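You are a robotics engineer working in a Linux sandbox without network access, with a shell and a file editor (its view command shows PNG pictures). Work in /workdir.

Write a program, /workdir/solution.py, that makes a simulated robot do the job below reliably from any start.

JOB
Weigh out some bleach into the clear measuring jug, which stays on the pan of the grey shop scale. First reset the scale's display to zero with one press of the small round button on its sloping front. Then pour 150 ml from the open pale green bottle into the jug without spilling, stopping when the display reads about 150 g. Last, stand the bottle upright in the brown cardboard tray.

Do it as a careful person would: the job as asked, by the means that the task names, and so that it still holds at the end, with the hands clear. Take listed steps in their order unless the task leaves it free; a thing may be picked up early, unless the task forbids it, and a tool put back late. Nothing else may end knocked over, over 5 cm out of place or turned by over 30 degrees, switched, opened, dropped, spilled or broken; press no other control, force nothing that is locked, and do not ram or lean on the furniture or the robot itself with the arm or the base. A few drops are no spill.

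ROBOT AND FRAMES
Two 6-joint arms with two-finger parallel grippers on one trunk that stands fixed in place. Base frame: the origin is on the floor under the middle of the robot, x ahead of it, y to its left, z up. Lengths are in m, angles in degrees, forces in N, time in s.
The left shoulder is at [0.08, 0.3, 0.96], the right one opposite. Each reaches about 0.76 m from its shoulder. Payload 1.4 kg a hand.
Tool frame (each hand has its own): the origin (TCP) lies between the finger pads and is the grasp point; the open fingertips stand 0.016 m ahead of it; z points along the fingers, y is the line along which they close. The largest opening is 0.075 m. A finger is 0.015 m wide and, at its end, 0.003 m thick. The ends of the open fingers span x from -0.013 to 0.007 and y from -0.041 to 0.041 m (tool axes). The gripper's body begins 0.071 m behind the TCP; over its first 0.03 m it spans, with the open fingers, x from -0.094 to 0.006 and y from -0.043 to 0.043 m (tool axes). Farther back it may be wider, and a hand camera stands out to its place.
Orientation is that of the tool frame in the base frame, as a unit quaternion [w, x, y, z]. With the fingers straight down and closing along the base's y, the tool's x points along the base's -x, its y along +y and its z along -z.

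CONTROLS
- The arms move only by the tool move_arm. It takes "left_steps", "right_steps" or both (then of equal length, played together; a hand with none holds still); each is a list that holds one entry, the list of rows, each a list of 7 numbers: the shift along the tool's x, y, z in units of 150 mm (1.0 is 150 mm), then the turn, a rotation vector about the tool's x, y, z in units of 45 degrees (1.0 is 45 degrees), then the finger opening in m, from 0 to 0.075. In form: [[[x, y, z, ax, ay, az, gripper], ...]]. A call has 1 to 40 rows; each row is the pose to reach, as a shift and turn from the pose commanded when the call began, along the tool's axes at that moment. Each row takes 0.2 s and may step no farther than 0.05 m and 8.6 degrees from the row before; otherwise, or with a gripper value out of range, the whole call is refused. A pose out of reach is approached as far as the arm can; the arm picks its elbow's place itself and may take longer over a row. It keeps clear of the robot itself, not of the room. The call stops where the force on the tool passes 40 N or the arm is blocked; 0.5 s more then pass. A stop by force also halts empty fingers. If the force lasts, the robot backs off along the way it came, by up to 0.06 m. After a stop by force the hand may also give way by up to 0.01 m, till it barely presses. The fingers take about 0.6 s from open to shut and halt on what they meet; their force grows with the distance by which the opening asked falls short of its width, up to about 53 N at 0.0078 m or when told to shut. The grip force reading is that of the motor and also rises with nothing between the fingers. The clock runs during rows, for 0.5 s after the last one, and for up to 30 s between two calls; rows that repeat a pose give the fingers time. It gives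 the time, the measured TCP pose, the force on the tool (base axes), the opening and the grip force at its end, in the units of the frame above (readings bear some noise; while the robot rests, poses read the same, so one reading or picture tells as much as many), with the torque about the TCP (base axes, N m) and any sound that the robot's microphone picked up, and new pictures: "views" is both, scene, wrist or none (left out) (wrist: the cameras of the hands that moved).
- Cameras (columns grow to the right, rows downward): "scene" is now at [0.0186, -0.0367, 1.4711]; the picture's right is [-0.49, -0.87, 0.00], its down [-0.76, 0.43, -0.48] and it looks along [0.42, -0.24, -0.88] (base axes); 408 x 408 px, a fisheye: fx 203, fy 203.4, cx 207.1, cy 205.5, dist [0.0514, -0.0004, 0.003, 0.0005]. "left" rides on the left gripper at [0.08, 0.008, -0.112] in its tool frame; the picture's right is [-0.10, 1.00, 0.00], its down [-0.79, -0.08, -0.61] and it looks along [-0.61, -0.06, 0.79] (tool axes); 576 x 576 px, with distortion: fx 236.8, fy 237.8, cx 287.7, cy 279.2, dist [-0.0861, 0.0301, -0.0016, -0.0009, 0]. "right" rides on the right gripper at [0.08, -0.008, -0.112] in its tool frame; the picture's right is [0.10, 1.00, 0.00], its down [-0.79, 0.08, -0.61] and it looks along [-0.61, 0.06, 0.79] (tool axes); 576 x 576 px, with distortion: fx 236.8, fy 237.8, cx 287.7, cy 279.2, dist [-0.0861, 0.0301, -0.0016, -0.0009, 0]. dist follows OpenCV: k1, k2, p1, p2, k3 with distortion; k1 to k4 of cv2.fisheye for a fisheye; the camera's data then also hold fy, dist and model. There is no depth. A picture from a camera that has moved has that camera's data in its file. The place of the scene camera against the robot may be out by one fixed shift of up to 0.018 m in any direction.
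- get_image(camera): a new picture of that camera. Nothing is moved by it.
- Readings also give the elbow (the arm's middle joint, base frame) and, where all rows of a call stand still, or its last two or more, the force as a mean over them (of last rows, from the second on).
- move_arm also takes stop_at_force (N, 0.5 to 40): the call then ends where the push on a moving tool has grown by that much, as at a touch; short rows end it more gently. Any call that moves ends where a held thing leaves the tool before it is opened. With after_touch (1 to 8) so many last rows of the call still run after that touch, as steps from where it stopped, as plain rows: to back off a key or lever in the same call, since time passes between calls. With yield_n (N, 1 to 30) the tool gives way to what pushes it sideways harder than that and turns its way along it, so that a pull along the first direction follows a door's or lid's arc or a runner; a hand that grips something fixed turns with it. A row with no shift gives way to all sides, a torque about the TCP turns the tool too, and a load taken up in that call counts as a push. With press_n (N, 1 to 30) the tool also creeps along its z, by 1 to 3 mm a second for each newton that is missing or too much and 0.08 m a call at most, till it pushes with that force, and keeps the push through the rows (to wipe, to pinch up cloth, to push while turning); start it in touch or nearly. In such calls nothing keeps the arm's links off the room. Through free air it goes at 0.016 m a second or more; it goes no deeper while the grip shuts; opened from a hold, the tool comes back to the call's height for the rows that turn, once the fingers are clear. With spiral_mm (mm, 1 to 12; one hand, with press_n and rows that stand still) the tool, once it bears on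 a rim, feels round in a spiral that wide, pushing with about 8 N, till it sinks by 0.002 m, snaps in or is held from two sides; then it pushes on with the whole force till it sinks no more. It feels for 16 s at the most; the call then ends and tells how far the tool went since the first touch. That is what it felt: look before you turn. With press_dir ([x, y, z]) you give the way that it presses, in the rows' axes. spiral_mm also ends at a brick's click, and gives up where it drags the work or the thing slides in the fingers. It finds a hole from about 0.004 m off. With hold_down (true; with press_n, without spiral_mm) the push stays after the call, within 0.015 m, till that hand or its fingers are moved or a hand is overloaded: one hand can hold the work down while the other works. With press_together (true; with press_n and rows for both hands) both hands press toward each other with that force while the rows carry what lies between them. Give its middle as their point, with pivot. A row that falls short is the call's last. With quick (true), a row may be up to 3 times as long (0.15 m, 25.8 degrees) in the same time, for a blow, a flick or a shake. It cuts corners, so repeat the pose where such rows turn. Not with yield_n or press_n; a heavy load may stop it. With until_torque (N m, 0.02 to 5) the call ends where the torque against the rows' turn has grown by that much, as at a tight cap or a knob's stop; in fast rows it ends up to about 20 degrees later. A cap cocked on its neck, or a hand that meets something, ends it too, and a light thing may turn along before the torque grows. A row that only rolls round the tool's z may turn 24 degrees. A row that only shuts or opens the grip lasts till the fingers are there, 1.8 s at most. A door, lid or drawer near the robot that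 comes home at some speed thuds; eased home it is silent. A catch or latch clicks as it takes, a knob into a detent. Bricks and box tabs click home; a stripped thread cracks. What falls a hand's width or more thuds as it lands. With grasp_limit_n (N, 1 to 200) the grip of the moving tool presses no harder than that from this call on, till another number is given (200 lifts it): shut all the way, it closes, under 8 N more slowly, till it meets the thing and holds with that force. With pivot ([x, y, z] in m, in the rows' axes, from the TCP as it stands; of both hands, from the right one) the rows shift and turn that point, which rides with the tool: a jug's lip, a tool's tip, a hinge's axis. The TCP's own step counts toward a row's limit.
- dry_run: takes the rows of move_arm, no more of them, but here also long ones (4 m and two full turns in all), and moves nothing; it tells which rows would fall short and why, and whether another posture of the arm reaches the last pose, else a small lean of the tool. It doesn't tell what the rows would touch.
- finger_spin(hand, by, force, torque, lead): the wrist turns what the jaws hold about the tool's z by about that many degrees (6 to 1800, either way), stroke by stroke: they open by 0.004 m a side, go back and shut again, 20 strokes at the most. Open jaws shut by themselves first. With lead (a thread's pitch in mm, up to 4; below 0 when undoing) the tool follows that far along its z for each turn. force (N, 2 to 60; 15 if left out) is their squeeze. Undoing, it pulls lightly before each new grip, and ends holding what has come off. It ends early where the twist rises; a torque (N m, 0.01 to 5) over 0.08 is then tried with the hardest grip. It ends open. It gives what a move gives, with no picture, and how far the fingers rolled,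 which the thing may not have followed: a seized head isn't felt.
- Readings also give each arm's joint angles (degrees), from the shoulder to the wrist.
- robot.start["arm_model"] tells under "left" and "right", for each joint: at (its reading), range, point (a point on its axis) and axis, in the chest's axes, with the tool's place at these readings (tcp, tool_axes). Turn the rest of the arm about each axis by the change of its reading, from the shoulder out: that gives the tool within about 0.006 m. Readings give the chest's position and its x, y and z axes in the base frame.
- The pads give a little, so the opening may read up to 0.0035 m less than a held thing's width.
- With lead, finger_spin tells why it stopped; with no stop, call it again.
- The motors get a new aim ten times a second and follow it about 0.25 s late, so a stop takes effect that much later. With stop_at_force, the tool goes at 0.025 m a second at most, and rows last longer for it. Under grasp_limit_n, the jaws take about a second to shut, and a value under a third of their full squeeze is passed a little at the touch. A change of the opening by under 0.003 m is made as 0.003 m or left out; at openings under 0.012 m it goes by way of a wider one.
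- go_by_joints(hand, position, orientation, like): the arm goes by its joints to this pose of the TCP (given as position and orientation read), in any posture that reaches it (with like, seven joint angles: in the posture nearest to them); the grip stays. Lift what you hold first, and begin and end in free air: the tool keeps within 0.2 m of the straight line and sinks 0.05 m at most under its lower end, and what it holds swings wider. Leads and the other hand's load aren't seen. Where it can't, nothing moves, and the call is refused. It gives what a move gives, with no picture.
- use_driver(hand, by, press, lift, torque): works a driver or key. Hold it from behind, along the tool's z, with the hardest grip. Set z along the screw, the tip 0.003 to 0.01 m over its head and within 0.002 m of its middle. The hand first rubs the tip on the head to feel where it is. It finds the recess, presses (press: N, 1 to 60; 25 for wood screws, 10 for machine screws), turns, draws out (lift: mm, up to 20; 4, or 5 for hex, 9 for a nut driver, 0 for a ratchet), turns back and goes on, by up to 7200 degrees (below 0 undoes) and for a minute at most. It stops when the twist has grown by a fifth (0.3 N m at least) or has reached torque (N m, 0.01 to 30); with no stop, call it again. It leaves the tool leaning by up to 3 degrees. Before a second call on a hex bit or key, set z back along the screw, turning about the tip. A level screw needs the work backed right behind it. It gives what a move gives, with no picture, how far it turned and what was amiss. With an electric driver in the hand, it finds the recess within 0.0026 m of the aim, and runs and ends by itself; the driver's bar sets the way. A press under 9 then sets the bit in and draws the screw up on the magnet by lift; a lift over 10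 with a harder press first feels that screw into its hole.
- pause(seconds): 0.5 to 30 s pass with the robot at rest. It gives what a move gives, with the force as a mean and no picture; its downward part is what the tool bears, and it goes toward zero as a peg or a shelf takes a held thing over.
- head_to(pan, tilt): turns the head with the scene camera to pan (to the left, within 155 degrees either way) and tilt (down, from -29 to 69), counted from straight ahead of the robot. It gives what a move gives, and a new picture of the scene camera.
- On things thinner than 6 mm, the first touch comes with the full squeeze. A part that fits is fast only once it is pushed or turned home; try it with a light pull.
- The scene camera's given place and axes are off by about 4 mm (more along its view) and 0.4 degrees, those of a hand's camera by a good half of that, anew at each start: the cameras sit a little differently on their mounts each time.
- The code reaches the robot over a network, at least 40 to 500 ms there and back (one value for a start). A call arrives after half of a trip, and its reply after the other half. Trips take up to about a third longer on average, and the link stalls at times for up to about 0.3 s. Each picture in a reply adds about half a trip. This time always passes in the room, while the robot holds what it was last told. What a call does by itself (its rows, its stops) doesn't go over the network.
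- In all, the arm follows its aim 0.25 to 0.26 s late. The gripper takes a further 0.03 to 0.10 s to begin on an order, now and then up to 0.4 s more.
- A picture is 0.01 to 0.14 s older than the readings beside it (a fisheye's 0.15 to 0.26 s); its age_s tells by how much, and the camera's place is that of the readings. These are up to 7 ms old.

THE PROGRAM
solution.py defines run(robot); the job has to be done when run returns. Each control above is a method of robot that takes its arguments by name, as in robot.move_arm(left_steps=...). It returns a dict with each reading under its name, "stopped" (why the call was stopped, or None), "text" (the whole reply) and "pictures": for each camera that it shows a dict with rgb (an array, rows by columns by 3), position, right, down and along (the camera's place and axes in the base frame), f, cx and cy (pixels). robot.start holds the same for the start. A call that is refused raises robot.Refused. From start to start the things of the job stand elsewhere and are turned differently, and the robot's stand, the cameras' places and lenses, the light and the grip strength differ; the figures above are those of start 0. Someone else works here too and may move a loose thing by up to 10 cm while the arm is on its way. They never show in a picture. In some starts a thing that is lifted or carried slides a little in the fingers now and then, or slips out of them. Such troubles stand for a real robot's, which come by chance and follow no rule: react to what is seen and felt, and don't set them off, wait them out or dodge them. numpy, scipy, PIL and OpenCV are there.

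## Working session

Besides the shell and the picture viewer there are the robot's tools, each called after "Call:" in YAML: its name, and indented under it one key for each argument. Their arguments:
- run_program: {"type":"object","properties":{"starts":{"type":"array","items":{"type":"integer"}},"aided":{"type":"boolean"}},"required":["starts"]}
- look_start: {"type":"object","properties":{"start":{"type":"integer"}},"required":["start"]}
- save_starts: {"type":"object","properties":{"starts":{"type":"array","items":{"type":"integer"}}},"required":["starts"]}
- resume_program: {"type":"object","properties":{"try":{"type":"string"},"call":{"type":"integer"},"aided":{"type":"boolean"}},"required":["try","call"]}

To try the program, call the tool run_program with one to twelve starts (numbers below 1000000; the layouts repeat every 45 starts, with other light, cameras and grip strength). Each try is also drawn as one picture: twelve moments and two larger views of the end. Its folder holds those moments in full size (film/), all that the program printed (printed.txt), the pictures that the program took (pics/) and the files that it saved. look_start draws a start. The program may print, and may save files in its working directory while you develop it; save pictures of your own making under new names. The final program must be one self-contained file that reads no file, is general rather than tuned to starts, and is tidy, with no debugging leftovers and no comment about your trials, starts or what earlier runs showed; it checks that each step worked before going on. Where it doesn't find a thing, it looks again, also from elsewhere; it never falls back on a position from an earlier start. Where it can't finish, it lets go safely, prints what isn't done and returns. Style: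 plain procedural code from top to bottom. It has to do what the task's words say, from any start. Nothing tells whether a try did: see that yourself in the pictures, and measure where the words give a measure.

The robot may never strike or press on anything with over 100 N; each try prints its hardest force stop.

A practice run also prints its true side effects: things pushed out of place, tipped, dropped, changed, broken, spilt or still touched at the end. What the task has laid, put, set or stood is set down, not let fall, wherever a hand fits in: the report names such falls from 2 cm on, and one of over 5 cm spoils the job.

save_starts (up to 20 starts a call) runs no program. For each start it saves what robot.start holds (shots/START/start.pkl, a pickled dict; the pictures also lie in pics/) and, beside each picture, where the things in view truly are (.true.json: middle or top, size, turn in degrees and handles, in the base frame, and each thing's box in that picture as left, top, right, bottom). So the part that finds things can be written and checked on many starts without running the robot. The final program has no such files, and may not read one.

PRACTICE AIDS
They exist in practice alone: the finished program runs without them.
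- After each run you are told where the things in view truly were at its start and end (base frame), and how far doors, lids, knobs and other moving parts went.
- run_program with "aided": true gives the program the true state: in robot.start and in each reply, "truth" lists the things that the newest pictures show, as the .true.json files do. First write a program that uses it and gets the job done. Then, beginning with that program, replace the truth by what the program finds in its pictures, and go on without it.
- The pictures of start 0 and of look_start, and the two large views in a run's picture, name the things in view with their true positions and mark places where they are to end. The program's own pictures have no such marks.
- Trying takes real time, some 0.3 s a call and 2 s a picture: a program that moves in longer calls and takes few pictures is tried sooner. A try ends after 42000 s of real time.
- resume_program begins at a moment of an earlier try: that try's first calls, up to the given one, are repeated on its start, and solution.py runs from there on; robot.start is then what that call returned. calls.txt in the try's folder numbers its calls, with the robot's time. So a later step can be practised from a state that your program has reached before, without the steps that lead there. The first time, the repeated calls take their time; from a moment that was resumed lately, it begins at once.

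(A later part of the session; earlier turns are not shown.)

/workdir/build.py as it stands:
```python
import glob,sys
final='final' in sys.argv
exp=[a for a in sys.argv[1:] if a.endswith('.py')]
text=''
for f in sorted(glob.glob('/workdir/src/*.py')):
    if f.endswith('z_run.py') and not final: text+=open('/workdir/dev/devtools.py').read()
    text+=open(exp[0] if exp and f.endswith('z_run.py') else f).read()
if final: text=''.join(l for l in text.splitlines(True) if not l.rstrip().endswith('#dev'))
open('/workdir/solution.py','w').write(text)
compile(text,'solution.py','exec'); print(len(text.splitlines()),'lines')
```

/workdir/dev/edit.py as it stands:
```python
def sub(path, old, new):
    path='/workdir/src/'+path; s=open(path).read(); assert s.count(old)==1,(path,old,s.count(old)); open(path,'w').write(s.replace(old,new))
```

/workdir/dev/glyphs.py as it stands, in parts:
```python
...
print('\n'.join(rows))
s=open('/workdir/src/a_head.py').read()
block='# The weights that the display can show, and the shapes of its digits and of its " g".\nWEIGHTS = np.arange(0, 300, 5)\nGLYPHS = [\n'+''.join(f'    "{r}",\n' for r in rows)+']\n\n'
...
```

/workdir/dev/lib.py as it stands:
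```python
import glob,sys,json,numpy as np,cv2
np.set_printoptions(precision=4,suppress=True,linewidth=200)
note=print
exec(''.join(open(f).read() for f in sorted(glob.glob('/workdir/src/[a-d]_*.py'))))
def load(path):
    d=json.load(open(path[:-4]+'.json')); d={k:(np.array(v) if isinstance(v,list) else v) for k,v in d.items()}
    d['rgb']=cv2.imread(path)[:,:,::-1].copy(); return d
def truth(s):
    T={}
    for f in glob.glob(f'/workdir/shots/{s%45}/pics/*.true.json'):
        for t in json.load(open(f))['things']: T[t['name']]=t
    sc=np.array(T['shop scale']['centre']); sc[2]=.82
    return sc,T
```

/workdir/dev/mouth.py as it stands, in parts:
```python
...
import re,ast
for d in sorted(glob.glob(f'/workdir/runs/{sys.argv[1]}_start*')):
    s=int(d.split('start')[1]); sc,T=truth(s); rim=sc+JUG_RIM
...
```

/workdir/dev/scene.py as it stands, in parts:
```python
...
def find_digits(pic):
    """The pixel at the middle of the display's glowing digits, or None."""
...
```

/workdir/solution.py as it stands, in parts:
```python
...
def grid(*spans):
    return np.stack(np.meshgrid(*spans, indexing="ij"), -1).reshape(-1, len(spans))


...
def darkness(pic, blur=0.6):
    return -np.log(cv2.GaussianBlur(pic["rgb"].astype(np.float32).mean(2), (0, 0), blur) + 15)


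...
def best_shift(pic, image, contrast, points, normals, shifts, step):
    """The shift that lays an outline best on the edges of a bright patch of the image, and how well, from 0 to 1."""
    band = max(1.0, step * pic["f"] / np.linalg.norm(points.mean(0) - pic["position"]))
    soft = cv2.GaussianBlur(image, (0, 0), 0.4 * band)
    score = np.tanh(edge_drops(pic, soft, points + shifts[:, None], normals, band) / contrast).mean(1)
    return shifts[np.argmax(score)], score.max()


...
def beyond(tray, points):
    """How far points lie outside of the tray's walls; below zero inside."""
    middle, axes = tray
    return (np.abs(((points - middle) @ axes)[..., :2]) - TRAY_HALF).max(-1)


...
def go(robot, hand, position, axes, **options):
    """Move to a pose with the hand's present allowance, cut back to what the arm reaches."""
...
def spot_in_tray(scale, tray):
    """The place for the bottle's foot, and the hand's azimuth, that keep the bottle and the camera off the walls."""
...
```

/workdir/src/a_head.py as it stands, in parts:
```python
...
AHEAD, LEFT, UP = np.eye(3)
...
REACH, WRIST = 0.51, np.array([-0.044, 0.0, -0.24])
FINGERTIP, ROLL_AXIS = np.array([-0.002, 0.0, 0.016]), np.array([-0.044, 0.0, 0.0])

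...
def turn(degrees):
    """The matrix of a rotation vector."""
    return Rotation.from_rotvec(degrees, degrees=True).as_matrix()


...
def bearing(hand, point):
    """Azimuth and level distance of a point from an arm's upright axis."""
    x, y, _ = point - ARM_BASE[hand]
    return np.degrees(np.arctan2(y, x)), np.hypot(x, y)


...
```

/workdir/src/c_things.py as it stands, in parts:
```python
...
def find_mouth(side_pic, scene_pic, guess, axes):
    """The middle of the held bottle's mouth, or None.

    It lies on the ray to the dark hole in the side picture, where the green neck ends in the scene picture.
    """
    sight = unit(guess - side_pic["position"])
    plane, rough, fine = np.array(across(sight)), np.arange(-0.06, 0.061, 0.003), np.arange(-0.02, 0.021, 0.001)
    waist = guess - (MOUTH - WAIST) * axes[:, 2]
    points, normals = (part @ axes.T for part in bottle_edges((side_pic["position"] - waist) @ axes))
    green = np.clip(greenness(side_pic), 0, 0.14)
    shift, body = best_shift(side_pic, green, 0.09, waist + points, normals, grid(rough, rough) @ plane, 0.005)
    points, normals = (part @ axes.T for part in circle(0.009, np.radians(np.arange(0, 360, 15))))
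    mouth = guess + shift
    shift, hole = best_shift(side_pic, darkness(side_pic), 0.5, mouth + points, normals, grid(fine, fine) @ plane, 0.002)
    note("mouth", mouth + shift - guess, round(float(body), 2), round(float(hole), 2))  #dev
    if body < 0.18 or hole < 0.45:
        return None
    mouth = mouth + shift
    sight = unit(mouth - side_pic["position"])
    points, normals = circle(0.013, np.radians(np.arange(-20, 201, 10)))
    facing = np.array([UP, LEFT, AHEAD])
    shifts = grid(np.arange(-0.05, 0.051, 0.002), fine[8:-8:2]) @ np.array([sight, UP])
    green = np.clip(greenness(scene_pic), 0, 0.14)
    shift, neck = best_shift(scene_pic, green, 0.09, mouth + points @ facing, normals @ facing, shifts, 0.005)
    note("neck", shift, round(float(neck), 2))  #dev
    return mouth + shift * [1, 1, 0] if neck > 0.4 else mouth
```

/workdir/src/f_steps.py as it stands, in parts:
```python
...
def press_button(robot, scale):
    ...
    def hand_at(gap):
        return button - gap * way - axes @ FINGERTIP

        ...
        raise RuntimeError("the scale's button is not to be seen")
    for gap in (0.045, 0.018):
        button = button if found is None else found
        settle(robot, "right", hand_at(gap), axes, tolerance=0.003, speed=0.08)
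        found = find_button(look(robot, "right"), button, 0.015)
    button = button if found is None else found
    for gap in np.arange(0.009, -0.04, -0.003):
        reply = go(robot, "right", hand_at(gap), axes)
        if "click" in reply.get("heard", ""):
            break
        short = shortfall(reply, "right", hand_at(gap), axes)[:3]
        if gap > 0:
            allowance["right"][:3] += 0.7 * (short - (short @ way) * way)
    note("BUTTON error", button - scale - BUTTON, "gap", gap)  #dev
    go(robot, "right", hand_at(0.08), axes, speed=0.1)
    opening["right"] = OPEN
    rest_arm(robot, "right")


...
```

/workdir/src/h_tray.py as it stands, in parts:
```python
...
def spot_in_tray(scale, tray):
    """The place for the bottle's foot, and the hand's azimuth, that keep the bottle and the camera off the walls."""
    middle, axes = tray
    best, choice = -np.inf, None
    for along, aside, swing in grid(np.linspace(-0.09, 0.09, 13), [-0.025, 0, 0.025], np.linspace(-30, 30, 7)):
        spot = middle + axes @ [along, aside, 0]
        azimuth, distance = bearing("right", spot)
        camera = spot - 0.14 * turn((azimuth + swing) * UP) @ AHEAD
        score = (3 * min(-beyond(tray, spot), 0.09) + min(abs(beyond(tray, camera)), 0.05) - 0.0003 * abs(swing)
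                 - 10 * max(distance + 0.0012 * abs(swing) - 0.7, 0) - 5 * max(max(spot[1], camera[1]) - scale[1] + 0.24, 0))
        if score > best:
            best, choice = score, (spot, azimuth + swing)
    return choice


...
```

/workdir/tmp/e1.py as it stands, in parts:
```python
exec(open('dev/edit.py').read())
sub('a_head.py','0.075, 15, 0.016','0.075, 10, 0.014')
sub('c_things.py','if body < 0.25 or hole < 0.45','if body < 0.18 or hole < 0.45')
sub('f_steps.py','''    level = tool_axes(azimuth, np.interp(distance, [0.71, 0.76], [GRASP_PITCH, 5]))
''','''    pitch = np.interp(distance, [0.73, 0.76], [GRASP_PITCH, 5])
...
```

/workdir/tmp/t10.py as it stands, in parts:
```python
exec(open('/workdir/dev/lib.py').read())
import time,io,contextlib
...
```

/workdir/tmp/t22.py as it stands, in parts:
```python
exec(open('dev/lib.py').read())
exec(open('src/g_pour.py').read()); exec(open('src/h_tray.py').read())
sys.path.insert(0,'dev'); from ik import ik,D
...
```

View /workdir/tmp/a.png

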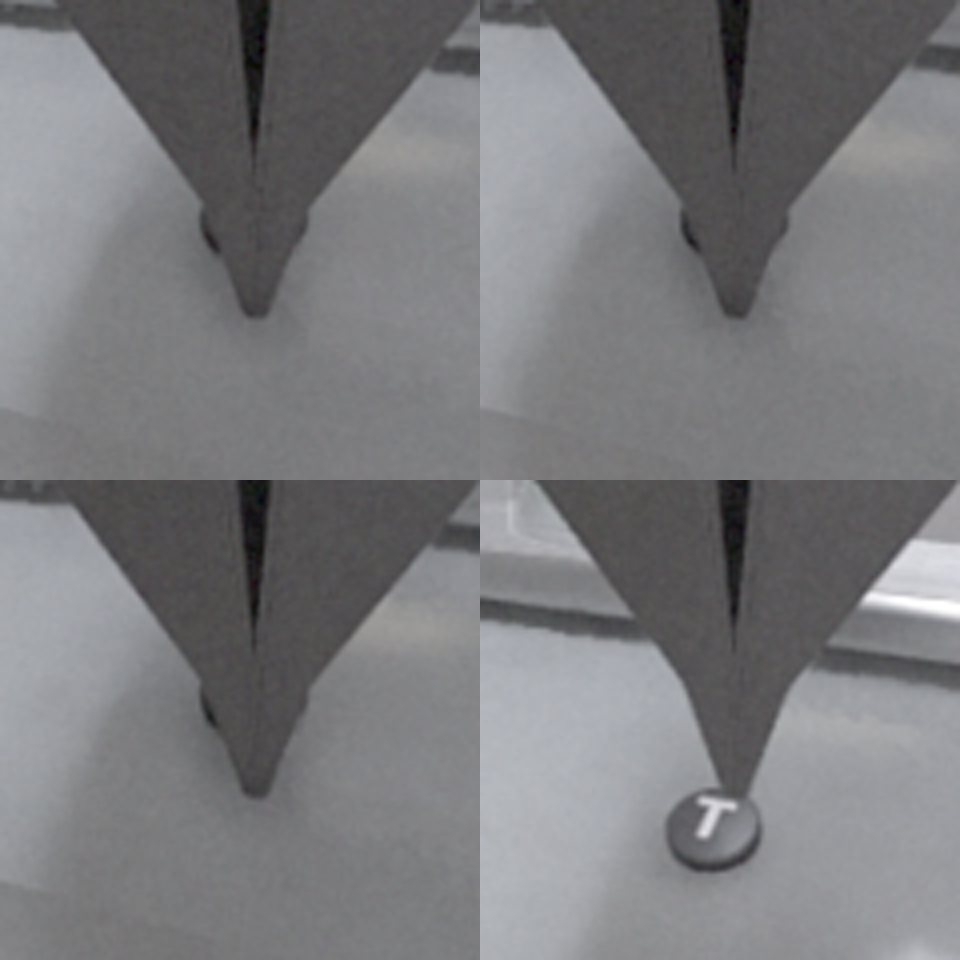

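Call:
run_program:
  starts: [6,9,1,8]
  aided: true

```text
start 6: the program ran to its end; ended at 99 s after 118 calls; force stops 0; side effects: none; picture: runs/021_start6/film.png
truly, at the start (base frame, m): shop scale tare button middle [0.496, -0.11, 0.884], slid to -0.0 (shut 0.0, open 0.002); yellow-stickered bleach bottle middle [0.527, 0.181, 0.92], turned -135.0 degrees; measuring jug middle [0.625, -0.05, 0.997], turned 0.0 degrees; bleach tray middle [0.644, -0.411, 0.85], turned 67.0 degrees; shop scale middle [0.64, -0.05, 1.03], turned -90.0 degrees
truly, at the end (base frame, m): shop scale tare button middle [0.496, -0.11, 0.884], slid to -0.0 (shut 0.0, open 0.002); yellow-stickered bleach bottle middle [0.527, 0.181, 0.92], turned -135.0 degrees; measuring jug middle [0.625, -0.05, 0.997], turned 0.0 degrees; shop scale middle [0.64, -0.05, 1.03], turned -90.0 degrees; bleach tray middle [0.644, -0.411, 0.85], turned 67.0 degrees
truly, parts that move: shop scale tare button slides from 0 (shut) to 2 (open) mm: -0 at the start, -0 to 2 on the way, -0 at the end
tip [-2.  0.] button in tool [-2.2 -0.4  2.8] click -15 travel [0.0013]
tip [-7.  0.] button in tool [-6.3 -0.7  3.6] click None travel []
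tip [2. 0.] button in tool [1.2 0.1 2.4] click -15 travel [0.0018]
tip [6. 0.] button in tool [ 6.  -0.1  2.5] click -15 travel [0.002]
tip [10.  0.] button in tool [10.1 -0.5  2.4] click -15 travel [0.002]
tip [3. 6.] button in tool [1.8 6.5 3.1] click -15 travel [0.0012]
tip [ 3. -6.] button in tool [-1.7 -6.9  2.1] click -21 travel [0.0012]

start 9: the program ran to its end; ended at 112 s after 101 calls; force stops 0; side effects: none; picture: runs/021_start9/film.png
truly, at the start (base frame, m): shop scale tare button middle [0.496, -0.06, 0.884], slid to -0.0 (shut 0.0, open 0.002); yellow-stickered bleach bottle middle [0.595, 0.246, 0.92], turned 98.0 degrees; measuring jug middle [0.625, 0.0, 0.997], turned 0.0 degrees; bleach tray middle [0.673, -0.447, 0.85], turned 104.0 degrees; shop scale middle [0.64, 0.0, 1.03], turned -90.0 degrees; right grey cupboard door middle [0.457, -0.399, 0.451], turned to 0.0 degrees (shut 0.0, open 108.0)
truly, at the end (base frame, m): shop scale tare button middle [0.496, -0.06, 0.884], slid to -0.0 (shut 0.0, open 0.002); yellow-stickered bleach bottle middle [0.595, 0.246, 0.92], turned 98.0 degrees; measuring jug middle [0.625, 0.0, 0.997], turned 0.0 degrees; tray top [0.673, -0.447, 0.824], turned 104.0 degrees; shop scale middle [0.64, 0.0, 1.03], turned -90.0 degrees; bleach tray middle [0.673, -0.447, 0.85], turned 104.0 degrees
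truly, parts that move: shop scale tare button slides from 0 (shut) to 2 (open) mm: -0 at the start, -0 to 2 on the way, -0 at the end; right grey cupboard door turns from 0 (shut) to 108 (open) degrees: 0 at the start, 0 to 0 on the way, 0 at the end
tip [-2.  0.] button in tool [-2.4  0.5 10.8] click -6 travel [0.002]
tip [-7.  0.] button in tool [-7.6 -0.7 10.5] click -6 travel [0.002]
tip [2. 0.] button in tool [ 0.6  0.1 10.5] click -9 travel [0.002]
tip [6. 0.] button in tool [5.8 0.7 9.7] click -9 travel [0.002]
tip [10.  0.] button in tool [ 9.9 -0.8  9. ] click -6 travel [0.002]
tip [3. 6.] button in tool [ 1.1  7.4 10.8] click -3 travel [0.002]
tip [ 3. -6.] button in tool [ 2.7 -7.2  9.2] click -15 travel [0.002]

start 1: the program ran to its end; ended at 111 s after 107 calls; force stops 0; side effects: none; picture: runs/021_start1/film.png
truly, at the start (base frame, m): shop scale tare button middle [0.496, -0.11, 0.884], slid to -0.0 (shut 0.0, open 0.002); yellow-stickered bleach bottle middle [0.524, 0.272, 0.92], turned -5.0 degrees; measuring jug middle [0.625, -0.05, 0.997], turned 0.0 degrees; tray top [0.656, -0.409, 0.824], turned -10.0 degrees; bleach tray middle [0.656, -0.409, 0.85], turned -10.0 degrees; shop scale middle [0.64, -0.05, 1.03], turned -90.0 degrees
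truly, at the end (base frame, m): shop scale tare button middle [0.496, -0.11, 0.884], slid to -0.0 (shut 0.0, open 0.002); yellow-stickered bleach bottle middle [0.524, 0.272, 0.92], turned -5.0 degrees; measuring jug middle [0.625, -0.05, 0.997], turned 0.0 degrees; shop scale middle [0.64, -0.05, 1.03], turned -90.0 degrees; bleach tray middle [0.656, -0.409, 0.85], turned -10.0 degrees
truly, parts that move: shop scale tare button slides from 0 (shut) to 2 (open) mm: -0 at the start, -0 to 2 on the way, -0 at the end
tip [-2.  0.] button in tool [-2.   0.   5.6] click -12 travel [0.002]
tip [-7.  0.] button in tool [-8.5 -0.4  6.3] click -12 travel [0.0011]
tip [2. 0.] button in tool [ 2.  -0.1  6. ] click -9 travel [0.002]
tip [6. 0.] button in tool [ 5.6 -0.7  5.9] click -9 travel [0.002]
tip [10.  0.] button in tool [10.7 -1.1  5.4] click -12 travel [0.002]
tip [3. 6.] button in tool [2.8 5.6 6.6] click -15 travel [0.002]
tip [ 3. -6.] button in tool [ 3.5 -6.2  4.6] click -15 travel [0.002]

start 8: the program ran to its end; ended at 95 s after 99 calls; force stops 0; side effects: none; picture: runs/021_start8/film.png
truly, at the start (base frame, m): shop scale tare button middle [0.546, -0.06, 0.884], slid to -0.0 (shut 0.0, open 0.002); yellow-stickered bleach bottle middle [0.641, 0.303, 0.92], turned 148.0 degrees; measuring jug middle [0.675, 0.0, 0.997], turned 0.0 degrees; bleach tray middle [0.786, -0.405, 0.85], turned -71.0 degrees; shop scale middle [0.69, 0.0, 1.03], turned -90.0 degrees
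truly, at the end (base frame, m): shop scale tare button middle [0.546, -0.06, 0.884], slid to -0.0 (shut 0.0, open 0.002); yellow-stickered bleach bottle middle [0.641, 0.303, 0.92], turned 148.0 degrees; measuring jug middle [0.675, 0.0, 0.997], turned 0.0 degrees; tray top [0.786, -0.405, 0.824], turned -71.0 degrees; shop scale middle [0.69, 0.0, 1.03], turned -90.0 degrees; bleach tray middle [0.786, -0.405, 0.85], turned -71.0 degrees
truly, parts that move: shop scale tare button slides from 0 (shut) to 2 (open) mm: -0 at the start, -0 to 2 on the way, -0 at the end
tip [-2.  0.] button in tool [-2.4  0.4 11.1] click -9 travel [0.002]
tip [-7.  0.] button in tool [-8.1  0.2 11.5] click -3 travel [0.002]
tip [2. 0.] button in tool [ 1.6 -0.2 11.1] click -15 travel [0.002]
tip [6. 0.] button in tool [ 4.7  0.2 10.6] click -9 travel [0.002]
tip [10.  0.] button in tool [9.9 0.7 9.9] click -9 travel [0.002]
tip [3. 6.] button in tool [ 1.1  6.6 11.5] click -6 travel [0.002]
tip [ 3. -6.] button in tool [ 2.8 -6.6 10.2] click -9 travel [0.002]
```

```bash
cd /workdir && python3 - <<'E'
exec(open('dev/edit.py').read())
sub('a_head.py','np.array([-0.002, 0.0, 0.016])','np.array([0.006, 0.0, 0.016])')
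sub('f_steps.py','''        if "click" in reply.get("heard", ""):
            break
''','''        if "click" in reply.get("heard", ""):
            go(robot, "right", hand_at(gap - 0.003), axes)
            break
''')
E
python3 build.py; cat > tmp/t34.py <<'E'
import numpy as np,json,glob
exec(open('/workdir/solution.py').read().split('import json as _json')[0])
exec('def truth'+open('dev/lib.py').read().split('def truth')[1])
for s in range(45):
    sc,T=truth(s)
    if 'bleach tray' not in T: print(s,'?'); continue
    t=T['bleach tray']; tray=(np.r_[t['centre'][:2],.82],turn(t['yaw']*UP))
    spot,az=spot_in_tray(sc,tray); cam=spot-.14*turn(az*UP)@AHEAD
    print(s,'tray',t['centre'][:2],t['yaw'],'d',round(bearing('right',tray[0])[1],2),'| rel',((spot-tray[0])@tray[1]*1000).round()[:2],'swing',round(az-bearing('right',spot)[0]),'cam',round(beyond(tray,cam)*1000),'dist',round(bearing('right',spot)[1],3))
E
python3 tmp/t34.py; python3 -c "
import json;d=json.load(open('/workdir/shots/6/pics/000_scene.true.json'));print(json.dumps(d)[:1800])"
```

```text
994 lines
0 tray [0.683, -0.47] -179.0 d 0.65 | rel [-45.   0.] swing 0 cam -60 dist 0.689
1 tray [0.656, -0.409] -10.0 d 0.61 | rel [45. -0.] swing 0 cam -55 dist 0.651
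2 tray [0.673, -0.37] -159.0 d 0.62 | rel [-60.  -0.] swing 10 cam -63 dist 0.671
3 tray [0.649, -0.454] -169.0 d 0.61 | rel [-45.   0.] swing 10 cam -59 dist 0.65
4 tray [0.697, -0.492] -69.0 d 0.67 | rel [-60.   0.] swing 30 cam 40 dist 0.63
5 tray [0.703, -0.468] -113.0 d 0.66 | rel [60. -0.] swing 0 cam 40 dist 0.659
6 tray [0.644, -0.411] 67.0 d 0.59 | rel [-60.   0.] swing 0 cam 39 dist 0.585
7 tray [0.694, -0.468] 159.0 d 0.66 | rel [60. -0.] swing 0 cam 49 dist 0.596
8 tray [0.786, -0.405] -71.0 d 0.73 | rel [-60. -25.] swing 0 cam 53 dist 0.685
9 tray [0.673, -0.447] 104.0 d 0.63 | rel [60. -0.] swing 20 cam 40 dist 0.605
10 tray [0.645, -0.528] 81.0 d 0.63 | rel [60.  0.] swing 0 cam 39 dist 0.618
11 tray [0.677, -0.43] -99.0 d 0.63 | rel [-30.  -0.] swing 0 cam 40 dist 0.63
12 tray [0.619, -0.494] 59.0 d 0.59 | rel [-60.  -0.] swing 0 cam 39 dist 0.582
13 tray [0.695, -0.507] 144.0 d 0.67 | rel [-30.  -0.] swing 0 cam -46 dist 0.696
14 tray [0.601, -0.525] 88.0 d 0.59 | rel [60.  0.] swing 10 cam 39 dist 0.568
15 tray [0.656, -0.429] -63.0 d 0.61 | rel [45. -0.] swing -30 cam -58 dist 0.639
16 tray [0.701, -0.459] -74.0 d 0.66 | rel [-60.   0.] swing 20 cam 39 dist 0.633
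17 tray [0.74, -0.454] 131.0 d 0.7 | rel [60.  0.] swing -20 cam 42 dist 0.65
18 tray [0.701, -0.391] -77.0 d 0.65 | rel [-60.  -0.] swing 10 cam 39 dist 0.628
19 tray [0.615, -0.483] 112.0 d 0.58 | rel [-45.  -0.] swing -30 cam -60 dist 0.614
20 tray [0.647, -0.369] 141.0 d 0.59 | rel [-45.  -0.] swing -10 cam -52 dist 0.63
21 tray [0.696, -0.547] 90.0 d 0.68 | rel [60.  0.] swing 10 cam 39 dist 0.663
22 tray [0.65, -0.4] 169.0 d 0.6 | rel [-45.  -0.] swing 0 cam -55 dist 0.643
23 tray [0.669, -0.409] 4.0 d 0.62 | rel [45. -0.] swing 0 cam -59 dist 0.662
24 tray [0.699, -0.466] 44.0 d 0.66 | rel [-60.  -0.] swing -20 cam 39 dist 0.631
25 tray [0.586, -0.448] -84.0 d 0.55 | rel [-60.  -0.] swing 10 cam 39 dist 0.527
26 tray [0.631, -0.5] -53.0 d 0.61 | rel [60.  0.] swing -10 cam -50 dist 0.656
27 tray [0.641, -0.383] 87.0 d 0.59 | rel [45.  0.] swing 0 cam 40 dist 0.585
28 tray [0.727, -0.402] -110.0 d 0.67 | rel [60.  0.] swing 0 cam 39 dist 0.666
29 tray [0.64, -0.519] -53.0 d 0.62 | rel [45.  0.] swing -10 cam -52 dist 0.658
30 tray [0.679, -0.42] -139.0 d 0.63 | rel [-45.   0.] swing 30 cam -55 dist 0.659
31 tray [0.656, -0.438] 59.0 d 0.61 | rel [-60.   0.] swing -10 cam 40 dist 0.596
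32 tray [0.682, -0.496] -141.0 d 0.65 | rel [60. -0.] swing -20 cam 38 dist 0.621
33 tray [0.785, -0.354] 6.0 d 0.73 | rel [-60.  -0.] swing 0 cam 47 dist 0.668
34 tray [0.704, -0.373] 27.0 d 0.65 | rel [45.  0.] swing 10 cam -49 dist 0.686
35 tray [0.633, -0.476] -158.0 d 0.6 | rel [-45.  -0.] swing 20 cam -60 dist 0.635
36 tray [0.712, -0.417] -37.0 d 0.66 | rel [-60.  -0.] swing -20 cam 48 dist 0.609
37 tray [0.666, -0.445] 177.0 d 0.62 | rel [-45.  -0.] swing 0 cam -57 dist 0.667
38 tray [0.664, -0.527] -49.0 d 0.65 | rel [45. -0.] swing -10 cam -60 dist 0.685
39 tray [0.665, -0.432] 112.0 d 0.62 | rel [-60.  -0.] swing -30 cam -49 dist 0.655
40 tray [0.693, -0.463] -21.0 d 0.65 | rel [45. -0.] swing 0 cam -56 dist 0.698
41 tray [0.716, -0.406] -70.0 d 0.66 | rel [-60.   0.] swing 20 cam 40 dist 0.637
42 tray [0.628, -0.428] 55.0 d 0.58 | rel [-60.  -0.] swing -10 cam 39 dist 0.562
43 tray [0.697, -0.343] 101.0 d 0.64 | rel [60.  0.] swing 0 cam 38 dist 0.626
44 tray [0.663, -0.462] -64.0 d 0.62 | rel [45. -0.] swing -30 cam -60 dist 0.655
{"time_s": 0.0, "things": [{"name": "shop scale tare button", "centre": [0.496, -0.11, 0.884], "handles": [[0.496, -0.11, 0.886]], "moves": "slides", "axis": [0.51, 0.0, -0.86], "now": -0.0, "shut_open": [0.0, 0.002]}, {"name": "yellow-stickered bleach bottle", "centre": [0.527, 0.181, 0.92], "size": [0.07, 0.07, 0.201], "yaw": -135.0, "tilt": 0, "foot_top_z": [0.82, 1.021], "box": [137, 159, 164, 203]}, {"name": "measuring jug", "centre": [0.625, -0.05, 0.997], "size": [0.173, 0.12, 0.145], "yaw": 0.0, "tilt": 0, "foot_top_z": [0.925, 1.07], "handles": [[0.705, -0.05, 1.005]], "box": [194, 119, 230, 170]}, {"name": "bleach tray", "centre": [0.644, -0.411, 0.85], "size": [0.3, 0.2, 0.06], "yaw": 67.0, "tilt": 0, "foot_top_z": [0.82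, 0.88], "box": [252, 139, 324, 197]}, {"name": "shop scale", "centre": [0.64, -0.05, 1.03], "size": [0.32, 0.36, 0.42], "yaw": -90.0, "tilt": 0, "foot_top_z": [0.82, 1.24], "box": [169, 62, 255, 209]}]}
```

```bash
cd /workdir && python3 build.py final && awk 'length>120{print FILENAME":"FNR": "length}' solution.py; python3 - <<'E'
import ast,re,builtins
src=open('/workdir/solution.py').read(); tree=ast.parse(src)
top=set()
for n in tree.body:
    if isinstance(n,ast.FunctionDef): top.add(n.name)
    elif isinstance(n,(ast.Import,ast.ImportFrom)): top|={a.asname or a.name for a in n.names}
    else: top|={x.id for x in ast.walk(n) if isinstance(x,ast.Name) and isinstance(x.ctx,ast.Store)}
loads=[x.id for x in ast.walk(tree) if isinstance(x,ast.Name) and isinstance(x.ctx,ast.Load)]
print('unused top',[t for t in top if t not in loads])
for f in tree.body:
    if isinstance(f,ast.FunctionDef):
        st={x.id for x in ast.walk(f) if isinstance(x,ast.Name) and isinstance(x.ctx,ast.Store)}|{a.arg for x in ast.walk(f) if isinstance(x,ast.arguments) for a in x.args+([x.vararg] if x.vararg else [])+([x.kwarg] if x.kwarg else [])}|{x.name for x in ast.walk(f) if isinstance(x,(ast.FunctionDef,ast.ExceptHandler)) and x is not f}
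        ld={x.id for x in ast.walk(f) if isinstance(x,ast.Name) and isinstance(x.ctx,ast.Load)}
        if st-ld-{'_'}: print(f.name,'unused',st-ld-{'_'})
        und=ld-st-top-set(dir(builtins))
        if und: print(f.name,'undefined',und)
        if st&top: print(f.name,'shadows',st&top)
E
grep -n "note(\|#dev\|trace(" solution.py; sed -n '/^# Moving the arms/,$p' solution.py | sed -n '95,260p'
```

```text
932 lines
solution.py:33: 123
solution.py:34: 123
solution.py:35: 123
solution.py:36: 123
solution.py:37: 123
solution.py:38: 123
solution.py:39: 123
solution.py:40: 123
solution.py:41: 123
solution.py:42: 123
solution.py:43: 123
solution.py:44: 123
solution.py:45: 123
solution.py:46: 123
solution.py:47: 123
solution.py:48: 123
solution.py:49: 123
solution.py:425: 121
solution.py:866: 125
unused top ['run']
find_button unused {'eye'}
            return found
    raise RuntimeError(f"{name} is not to be seen")


# Zeroing the scale

def watch_scale(robot, scale, raised=0.0):
    """Hold the left hand's camera where it sees the display and the jug, both clear of its fingers."""
    position, axes = scale + [-0.12, 0.17, 0.39 + raised], tool_axes(-35, 12)
    go(robot, "left", position, axes)
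    pic = look(robot, "left")
    digits = find_digits(pic)
    if digits is not None:
        wanted = ray(pic, np.array([pic["cx"], pic["cy"] - 65]))
        swing = turn(np.clip(np.degrees(np.cross(wanted, ray(pic, digits))), -6, 6))
        go(robot, "left", pic["position"] + swing @ (position - pic["position"]), swing @ axes, rest=2)


def weigh(robot, scale):
    """The grams on the display once they stand still."""
    for raised in (-0.015, 0.01, None):
        last = None
        for _ in range(4):
            robot.pause(seconds=1.5)
            grams = read_display(look(robot, "left"), scale)
            if grams is not None and grams == last:
                return grams
            last = grams
        if raised is not None:
            watch_scale(robot, scale, raised)
    raise RuntimeError("the display can't be read")


def press_button(robot, scale):
    """Bring the right hand's shut fingertips onto the button and press till it clicks."""
    axes = tool_axes(15, 52)
    way, button = axes[:, 2], scale + BUTTON
    opening["right"] = 0.0

    def hand_at(gap):
        return button - gap * way - axes @ FINGERTIP

    for aside in (0.0, -0.04, 0.04):
        settle(robot, "right", hand_at(0.09) + aside * LEFT, axes, tolerance=0.01)
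        found = find_button(look(robot, "right"), button, 0.055)
        if found is not None:
            break
    else:
        raise RuntimeError("the scale's button is not to be seen")
    for gap in (0.045, 0.018):
        button = button if found is None else found
        settle(robot, "right", hand_at(gap), axes, tolerance=0.003, speed=0.08)
        found = find_button(look(robot, "right"), button, 0.015)
    button = button if found is None else found
    for gap in np.arange(0.009, -0.04, -0.003):
        reply = go(robot, "right", hand_at(gap), axes)
        if "click" in reply.get("heard", ""):
            go(robot, "right", hand_at(gap - 0.003), axes)
            break
        short = shortfall(reply, "right", hand_at(gap), axes)[:3]
        if gap > 0:
            allowance["right"][:3] += 0.7 * (short - (short @ way) * way)
    go(robot, "right", hand_at(0.08), axes, speed=0.1)
    opening["right"] = OPEN
    rest_arm(robot, "right")


def zero_scale(robot, scale):
    """Press the button. It is pressed again only where the display shows that the press did not take."""
    watch_scale(robot, scale)
    for _ in range(3):
        press_button(robot, scale)
        if weigh(robot, scale) == 0 or weigh(robot, scale) == 0:
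            return
    raise RuntimeError("the display does not go to zero")


# Taking the bottle and setting it down

def take_bottle(robot, hand, waist):
    """Close in on the bottle under the hand's camera, grip its waist and lift it a little."""
    azimuth, distance = bearing(hand, waist)
    pitch = np.interp(distance, [0.73, 0.76], [GRASP_PITCH, 5])
    forward, upright, search = turn(azimuth * UP) @ AHEAD, np.eye(3), 0.045
    standoff = waist - 0.14 * forward + 0.045 * UP, tool_axes(azimuth, 24)
    reply = settle(robot, hand, *standoff, tolerance=0.01)
    for gap in (0.09, 0.055, 0.025, -0.003, -0.003, -0.003):
        waist, fitted, share = fit_bottle(look(robot, hand), waist, upright, search)
        if share < (0.55 if gap > 0.05 else 0.3):
            go(robot, hand, *standoff, speed=0.08)
            raise RuntimeError("the bottle is not where it stood")
        if gap > 0:
            upright = turn(np.degrees(np.cross(UP, fitted[:, 2])))
        position, search = waist - gap * upright @ forward, 0.016
        axes = upright @ tool_axes(azimuth, pitch + np.interp(gap, [0.025, 0.09], [0, 6]))
        if gap < 0 and np.linalg.norm(shortfall(reply, hand, position, axes)[:3]) < 0.006:
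            break
        reply = settle(robot, hand, position, axes, speed=0.08)
    reply = set_fingers(robot, hand, 0.0)
    route[hand] = [(pose_of(reply, hand)[0], axes)]
    if reply[hand + "_width"] < 0.045:
        raise RuntimeError("the fingers have missed the bottle's waist")
    allowance[hand] = allowance[hand] + np.r_[0.04 * UP, -5 * axes[:, 1]]
    nearer = np.interp(distance, [0.69, 0.73], [0, 0.015]) * forward
    carry(robot, hand, route[hand][0][0] + 0.035 * UP - nearer, axes, speed=0.05)
    check_grip(robot, hand)


def lower_bottle(robot, hand, position, axes):
    """Lower the held bottle, straight toward this place of the hand, till it stands. Gives the hand's place."""
    loaded, height, load = allowance[hand], aim[hand][0][2], 1.0
    for _ in range(30):
        height -= 0.008
        allowance[hand] = load * loaded
        allowance[hand][2] = height - position[2]
        reached = pose_of(go(robot, hand, position, axes, speed=0.05), hand)[0]
        load = np.clip((height - reached[2]) / max(loaded[2], 0.015), 0, 1)
        if reached[2] - height > 0.013:
            allowance[hand] = np.zeros(6)
            return reached
    raise RuntimeError("the bottle finds nothing to stand on")


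def let_go(robot, hand, position, axes):
    """Open the fingers and draw back from the standing bottle, raising the low camera first."""
    go(robot, hand, position - 0.004 * UP, axes, speed=0.05)
    set_fingers(robot, hand, OPEN)
    route.pop(hand)
    backward, raised = -unit(axes[:, 2] * [1, 1, 0]), axes @ turn(13 * LEFT)
    go(robot, hand, position + 0.018 * backward + 0.018 * UP, raised, speed=0.05, spin=15.0)
    go(robot, hand, position + 0.07 * backward + 0.035 * UP, raised, speed=0.08)
    go(robot, hand, position + 0.12 * backward + 0.09 * UP, raised)


def put_back(robot):
    """Stand the bottle, if it is still held, where it was taken from; else open the hand and draw it back."""
    for hand in list(route):
        position, axes = route[hand][0]
        reply = robot.pause(seconds=0.5)
        if holds_bottle(reply, hand):
            if hand == "right":
                rest_arm(robot, "left")
            raised = max(see_slide(robot, hand), 0) * UP
            for place, turned in route[hand][-2:0:-1]:
                settle(robot, hand, place + raised, turned, tolerance=0.01, speed=0.1, spin=22.0)
            position = lower_bottle(robot, hand, position + raised, axes)
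        else:
            (position, axes), allowance[hand] = pose_of(reply, hand), np.zeros(6)
        let_go(robot, hand, position, axes)


def move_bottle_nearer(robot, scale, waist):
    """Carry the bottle in the left hand to the counter's front beside the scale, and stand it there."""
    position, axes = route["left"][0]
    spot = position + (scale + [-0.14, 0.217, WAIST] - waist) * [1, 1, 0]
    spot[2] = max(position[2], waist[2])
    swung = turn((bearing("left", spot)[0] - bearing("left", position)[0]) * UP) @ axes
    carry(robot, "left", np.r_[position[0] - 0.015, max(position[1], spot[1] + 0.01), spot[2] + 0.035], axes)
    carry(robot, "left", spot + 0.035 * UP, swung)
    let_go(robot, "left", lower_bottle(robot, "left", spot, swung), swung)


# Pouring

def pouring_pose(rim, roll, swing=0.0):
    """The right hand's pose beside a jug's rim, rolled about its wrist's axis and swung away about the arm's base.
```

```bash
cd /workdir && python3 - <<'E'
exec(open('dev/edit.py').read())
sub('c_things.py','''    mouth = guess + shift
    shift, hole = best_shift(side_pic, darkness(side_pic), 0.5, mouth + points, normals, grid(fine, fine) @ plane, 0.002)
''','''    mouth, dark = guess + shift, darkness(side_pic)
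    shift, hole = best_shift(side_pic, dark, 0.5, mouth + points, normals, grid(fine, fine) @ plane, 0.002)
''')
sub('h_tray.py','''        score = (3 * min(-beyond(tray, spot), 0.09) + min(abs(beyond(tray, camera)), 0.05) - 0.0003 * abs(swing)
                 - 10 * max(distance + 0.0012 * abs(swing) - 0.7, 0) - 5 * max(max(spot[1], camera[1]) - scale[1] + 0.24, 0))
''','''        room = 3 * min(-beyond(tray, spot), 0.09) + min(abs(beyond(tray, camera)), 0.05)
        too_far = max(distance + 0.0012 * abs(swing) - 0.7, 0)
        near_scale = max(max(spot[1], camera[1]) - scale[1] + 0.24, 0)
        score = room - 10 * too_far - 5 * near_scale - 0.0003 * abs(swing)
''')
E
python3 build.py final && rm -rf keep/src_022 && cp -r src keep/src_022 && md5sum solution.py
```

```text
934 lines
5cb93776b0154cce0f68d48ae0022391  solution.py
```

Call:
run_program:
  starts: [100,146,192,238,285,331]

```text
start 100: the program ran to its end; ended at 249 s after 227 calls; force stops 0; side effects: none; picture: runs/022_start100/film.png
truly, at the start (base frame, m): yellow-stickered bleach bottle middle [0.662, 0.141, 0.92], turned 161.0 degrees; measuring jug middle [0.675, -0.1, 0.997], turned 0.0 degrees; bleach tray middle [0.645, -0.528, 0.85], turned 81.0 degrees; shop scale middle [0.69, -0.1, 1.03], turned -90.0 degrees
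truly, at the end (base frame, m): yellow-stickered bleach bottle middle [0.656, -0.466, 0.924], turned 98.0 degrees; measuring jug middle [0.675, -0.1, 0.997], turned 0.0 degrees; tray top [0.645, -0.528, 0.824], turned 81.0 degrees; bleach tray middle [0.645, -0.528, 0.85], turned 81.0 degrees
truly, parts that move: shop scale tare button slides from 0 (shut) to 2 (open) mm: -0 at the start, -0 to 2 on the way, -0 at the end
The display shows 150 g.
The job is done.

start 146: the program ran to its end; ended at 280 s after 232 calls; force stops 0; side effects: none; picture: runs/022_start146/film.png
truly, at the start (base frame, m): shop scale tare button middle [0.496, -0.06, 0.884], slid to -0.0 (shut 0.0, open 0.002); yellow-stickered bleach bottle middle [0.646, 0.305, 0.92], turned -79.0 degrees; measuring jug middle [0.625, 0.0, 0.997], turned 0.0 degrees; bleach tray middle [0.677, -0.43, 0.85], turned -99.0 degrees; shop scale middle [0.64, 0.0, 1.03], turned -90.0 degrees; bleach cap middle [0.8, 0.27, 0.83], turned 0.0 degrees; right grey cupboard door middle [0.457, -0.399, 0.451], turned to 0.0 degrees (shut 0.0, open 108.0)
truly, at the end (base frame, m): yellow-stickered bleach bottle middle [0.704, -0.382, 0.924], turned -147.0 degrees; measuring jug middle [0.625, 0.0, 0.997], turned 0.0 degrees; tray top [0.677, -0.43, 0.824], turned -99.0 degrees; bleach tray middle [0.677, -0.43, 0.85], turned -99.0 degrees
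truly, parts that move: shop scale tare button slides from 0 (shut) to 2 (open) mm: -0 at the start, -0 to 2 on the way, -0 at the end; right grey cupboard door turns from 0 (shut) to 108 (open) degrees: 0 at the start, 0 to 0 on the way, 0 at the end
The display shows 150 g.
The job is done.

start 192: the program ran to its end; ended at 262 s after 264 calls; force stops 0; side effects: none; picture: runs/022_start192/film.png
truly, at the start (base frame, m): shop scale tare button middle [0.496, -0.11, 0.884], slid to -0.0 (shut 0.0, open 0.002); yellow-stickered bleach bottle middle [0.52, 0.179, 0.92], turned -121.0 degrees; measuring jug middle [0.625, -0.05, 0.997], turned 0.0 degrees; bleach tray middle [0.619, -0.494, 0.85], turned 59.0 degrees; shop scale middle [0.64, -0.05, 1.03], turned -90.0 degrees
truly, at the end (base frame, m): yellow-stickered bleach bottle middle [0.585, -0.536, 0.924], turned 179.0 degrees; measuring jug middle [0.625, -0.05, 0.997], turned 0.0 degrees; tray top [0.619, -0.494, 0.824], turned 59.0 degrees; bleach tray middle [0.619, -0.494, 0.85], turned 59.0 degrees
truly, parts that move: shop scale tare button slides from 0 (shut) to 2 (open) mm: -0 at the start, -0 to 1.8 on the way, -0 at the end
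The display shows 150 g.
The job is done.

start 238: the program ran to its end; ended at 258 s after 228 calls; force stops 0; side effects: none; picture: runs/022_start238/film.png
truly, at the start (base frame, m): shop scale tare button middle [0.496, -0.11, 0.884], slid to -0.0 (shut 0.0, open 0.002); yellow-stickered bleach bottle middle [0.604, 0.254, 0.92], turned -168.0 degrees; measuring jug middle [0.625, -0.05, 0.997], turned 0.0 degrees; shop scale middle [0.64, -0.05, 1.03], turned -90.0 degrees; bleach tray middle [0.695, -0.507, 0.85], turned 144.0 degrees
truly, at the end (base frame, m): yellow-stickered bleach bottle middle [0.658, -0.467, 0.924], turned 109.0 degrees; measuring jug middle [0.625, -0.05, 0.997], turned 0.0 degrees; tray top [0.695, -0.507, 0.824], turned 144.0 degrees; bleach tray middle [0.695, -0.507, 0.85], turned 144.0 degrees
truly, parts that move: shop scale tare button slides from 0 (shut) to 2 (open) mm: -0 at the start, -0 to 2 on the way, -0 at the end
The display shows 150 g.
The job is done.

start 285: the program ran to its end; ended at 298 s after 223 calls; force stops 0; side effects: none; picture: runs/022_start285/film.png
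truly, at the start (base frame, m): shop scale tare button middle [0.496, -0.11, 0.884], slid to -0.0 (shut 0.0, open 0.002); yellow-stickered bleach bottle middle [0.54, 0.265, 0.92], turned -83.0 degrees; measuring jug middle [0.625, -0.05, 0.997], turned 0.0 degrees; bleach tray middle [0.656, -0.429, 0.85], turned -63.0 degrees; shop scale middle [0.64, -0.05, 1.03], turned -90.0 degrees; bleach cap middle [0.8, 0.22, 0.83], turned 0.0 degrees
truly, at the end (base frame, m): yellow-stickered bleach bottle middle [0.684, -0.456, 0.924], turned 173.0 degrees; measuring jug middle [0.625, -0.05, 0.997], turned 0.0 degrees; tray top [0.656, -0.429, 0.824], turned -63.0 degrees; bleach tray middle [0.656, -0.429, 0.85], turned -63.0 degrees
truly, parts that move: shop scale tare button slides from 0 (shut) to 2 (open) mm: -0 at the start, -0 to 2 on the way, -0 at the end
The display shows 150 g.
The job is done.

start 331: the program ran to its end; ended at 310 s after 227 calls; force stops 0; side effects: none; picture: runs/022_start331/film.png
truly, at the start (base frame, m): shop scale tare button middle [0.546, -0.06, 0.884], slid to -0.0 (shut 0.0, open 0.002); yellow-stickered bleach bottle middle [0.703, 0.245, 0.92], turned -14.0 degrees; measuring jug middle [0.675, 0.0, 0.997], turned 0.0 degrees; bleach tray middle [0.701, -0.459, 0.85], turned -74.0 degrees; shop scale middle [0.69, 0.0, 1.03], turned -90.0 degrees
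truly, at the end (base frame, m): yellow-stickered bleach bottle middle [0.672, -0.39, 0.924], turned -49.0 degrees; measuring jug middle [0.675, 0.0, 0.997], turned 0.0 degrees; tray top [0.701, -0.459, 0.824], turned -74.0 degrees; bleach tray middle [0.701, -0.459, 0.85], turned -74.0 degrees
truly, parts that move: shop scale tare button slides from 0 (shut) to 2 (open) mm: -0 at the start, -0 to 1.9 on the way, -0 at the end
The display shows 150 g.
The job is done.
```

```bash
cd /workdir; ls runs/022_start100/film; cat > dev/verify.py <<'E'
# per try: display after the press, the stream, last display, finger after the pour, last scene picture
import glob,sys,cv2,numpy as np
exec(open('/workdir/dev/lib.py').read()); note=lambda *a:None
def up(f): return cv2.imread(f)[::-1,::-1].copy()
def g(im): return np.clip((im/255.)**.65*255,0,255).astype(np.uint8)
def fit(im,w): return cv2.resize(im,(w,220),interpolation=cv2.INTER_CUBIC)
def disp(f):
    c=find_digits(load(f)); x,y=(575-c).round().astype(int)
    return fit(up(f)[y-35:y+35,x-35:x+35],220)
rows=[]
for d in sorted(glob.glob(f'/workdir/runs/{sys.argv[1]}_start*'))[int(sys.argv[2]) if len(sys.argv)>2 else 0:][:6]:
    L,R,S=(sorted(glob.glob(d+f'/pics/*_{c}.png')) for c in ('left','right','scene'))
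    row=[disp(L[3]),fit(g(up(L[-8])[280:520,220:480]),240),disp(L[-1]),fit(g(up(R[-1])[130:380,120:460]),300),fit(g(cv2.imread(S[-1])[95:285,100:400]),350)]
    row=np.hstack(row); cv2.putText(row,d.split('/')[-1],(3,14),0,.5,(0,255,255),1); rows.append(row)
cv2.imwrite('/workdir/tmp/a.png',np.vstack(rows))
E
python3 dev/verify.py 022
```

```text
00_0s.png
01_22s.png
02_41s.png
03_60s.png
04_76s.png
05_96s.png
06_116s.png
07_143s.png
08_168s.png
09_210s.png
10_222s.png
11_249s.png
```

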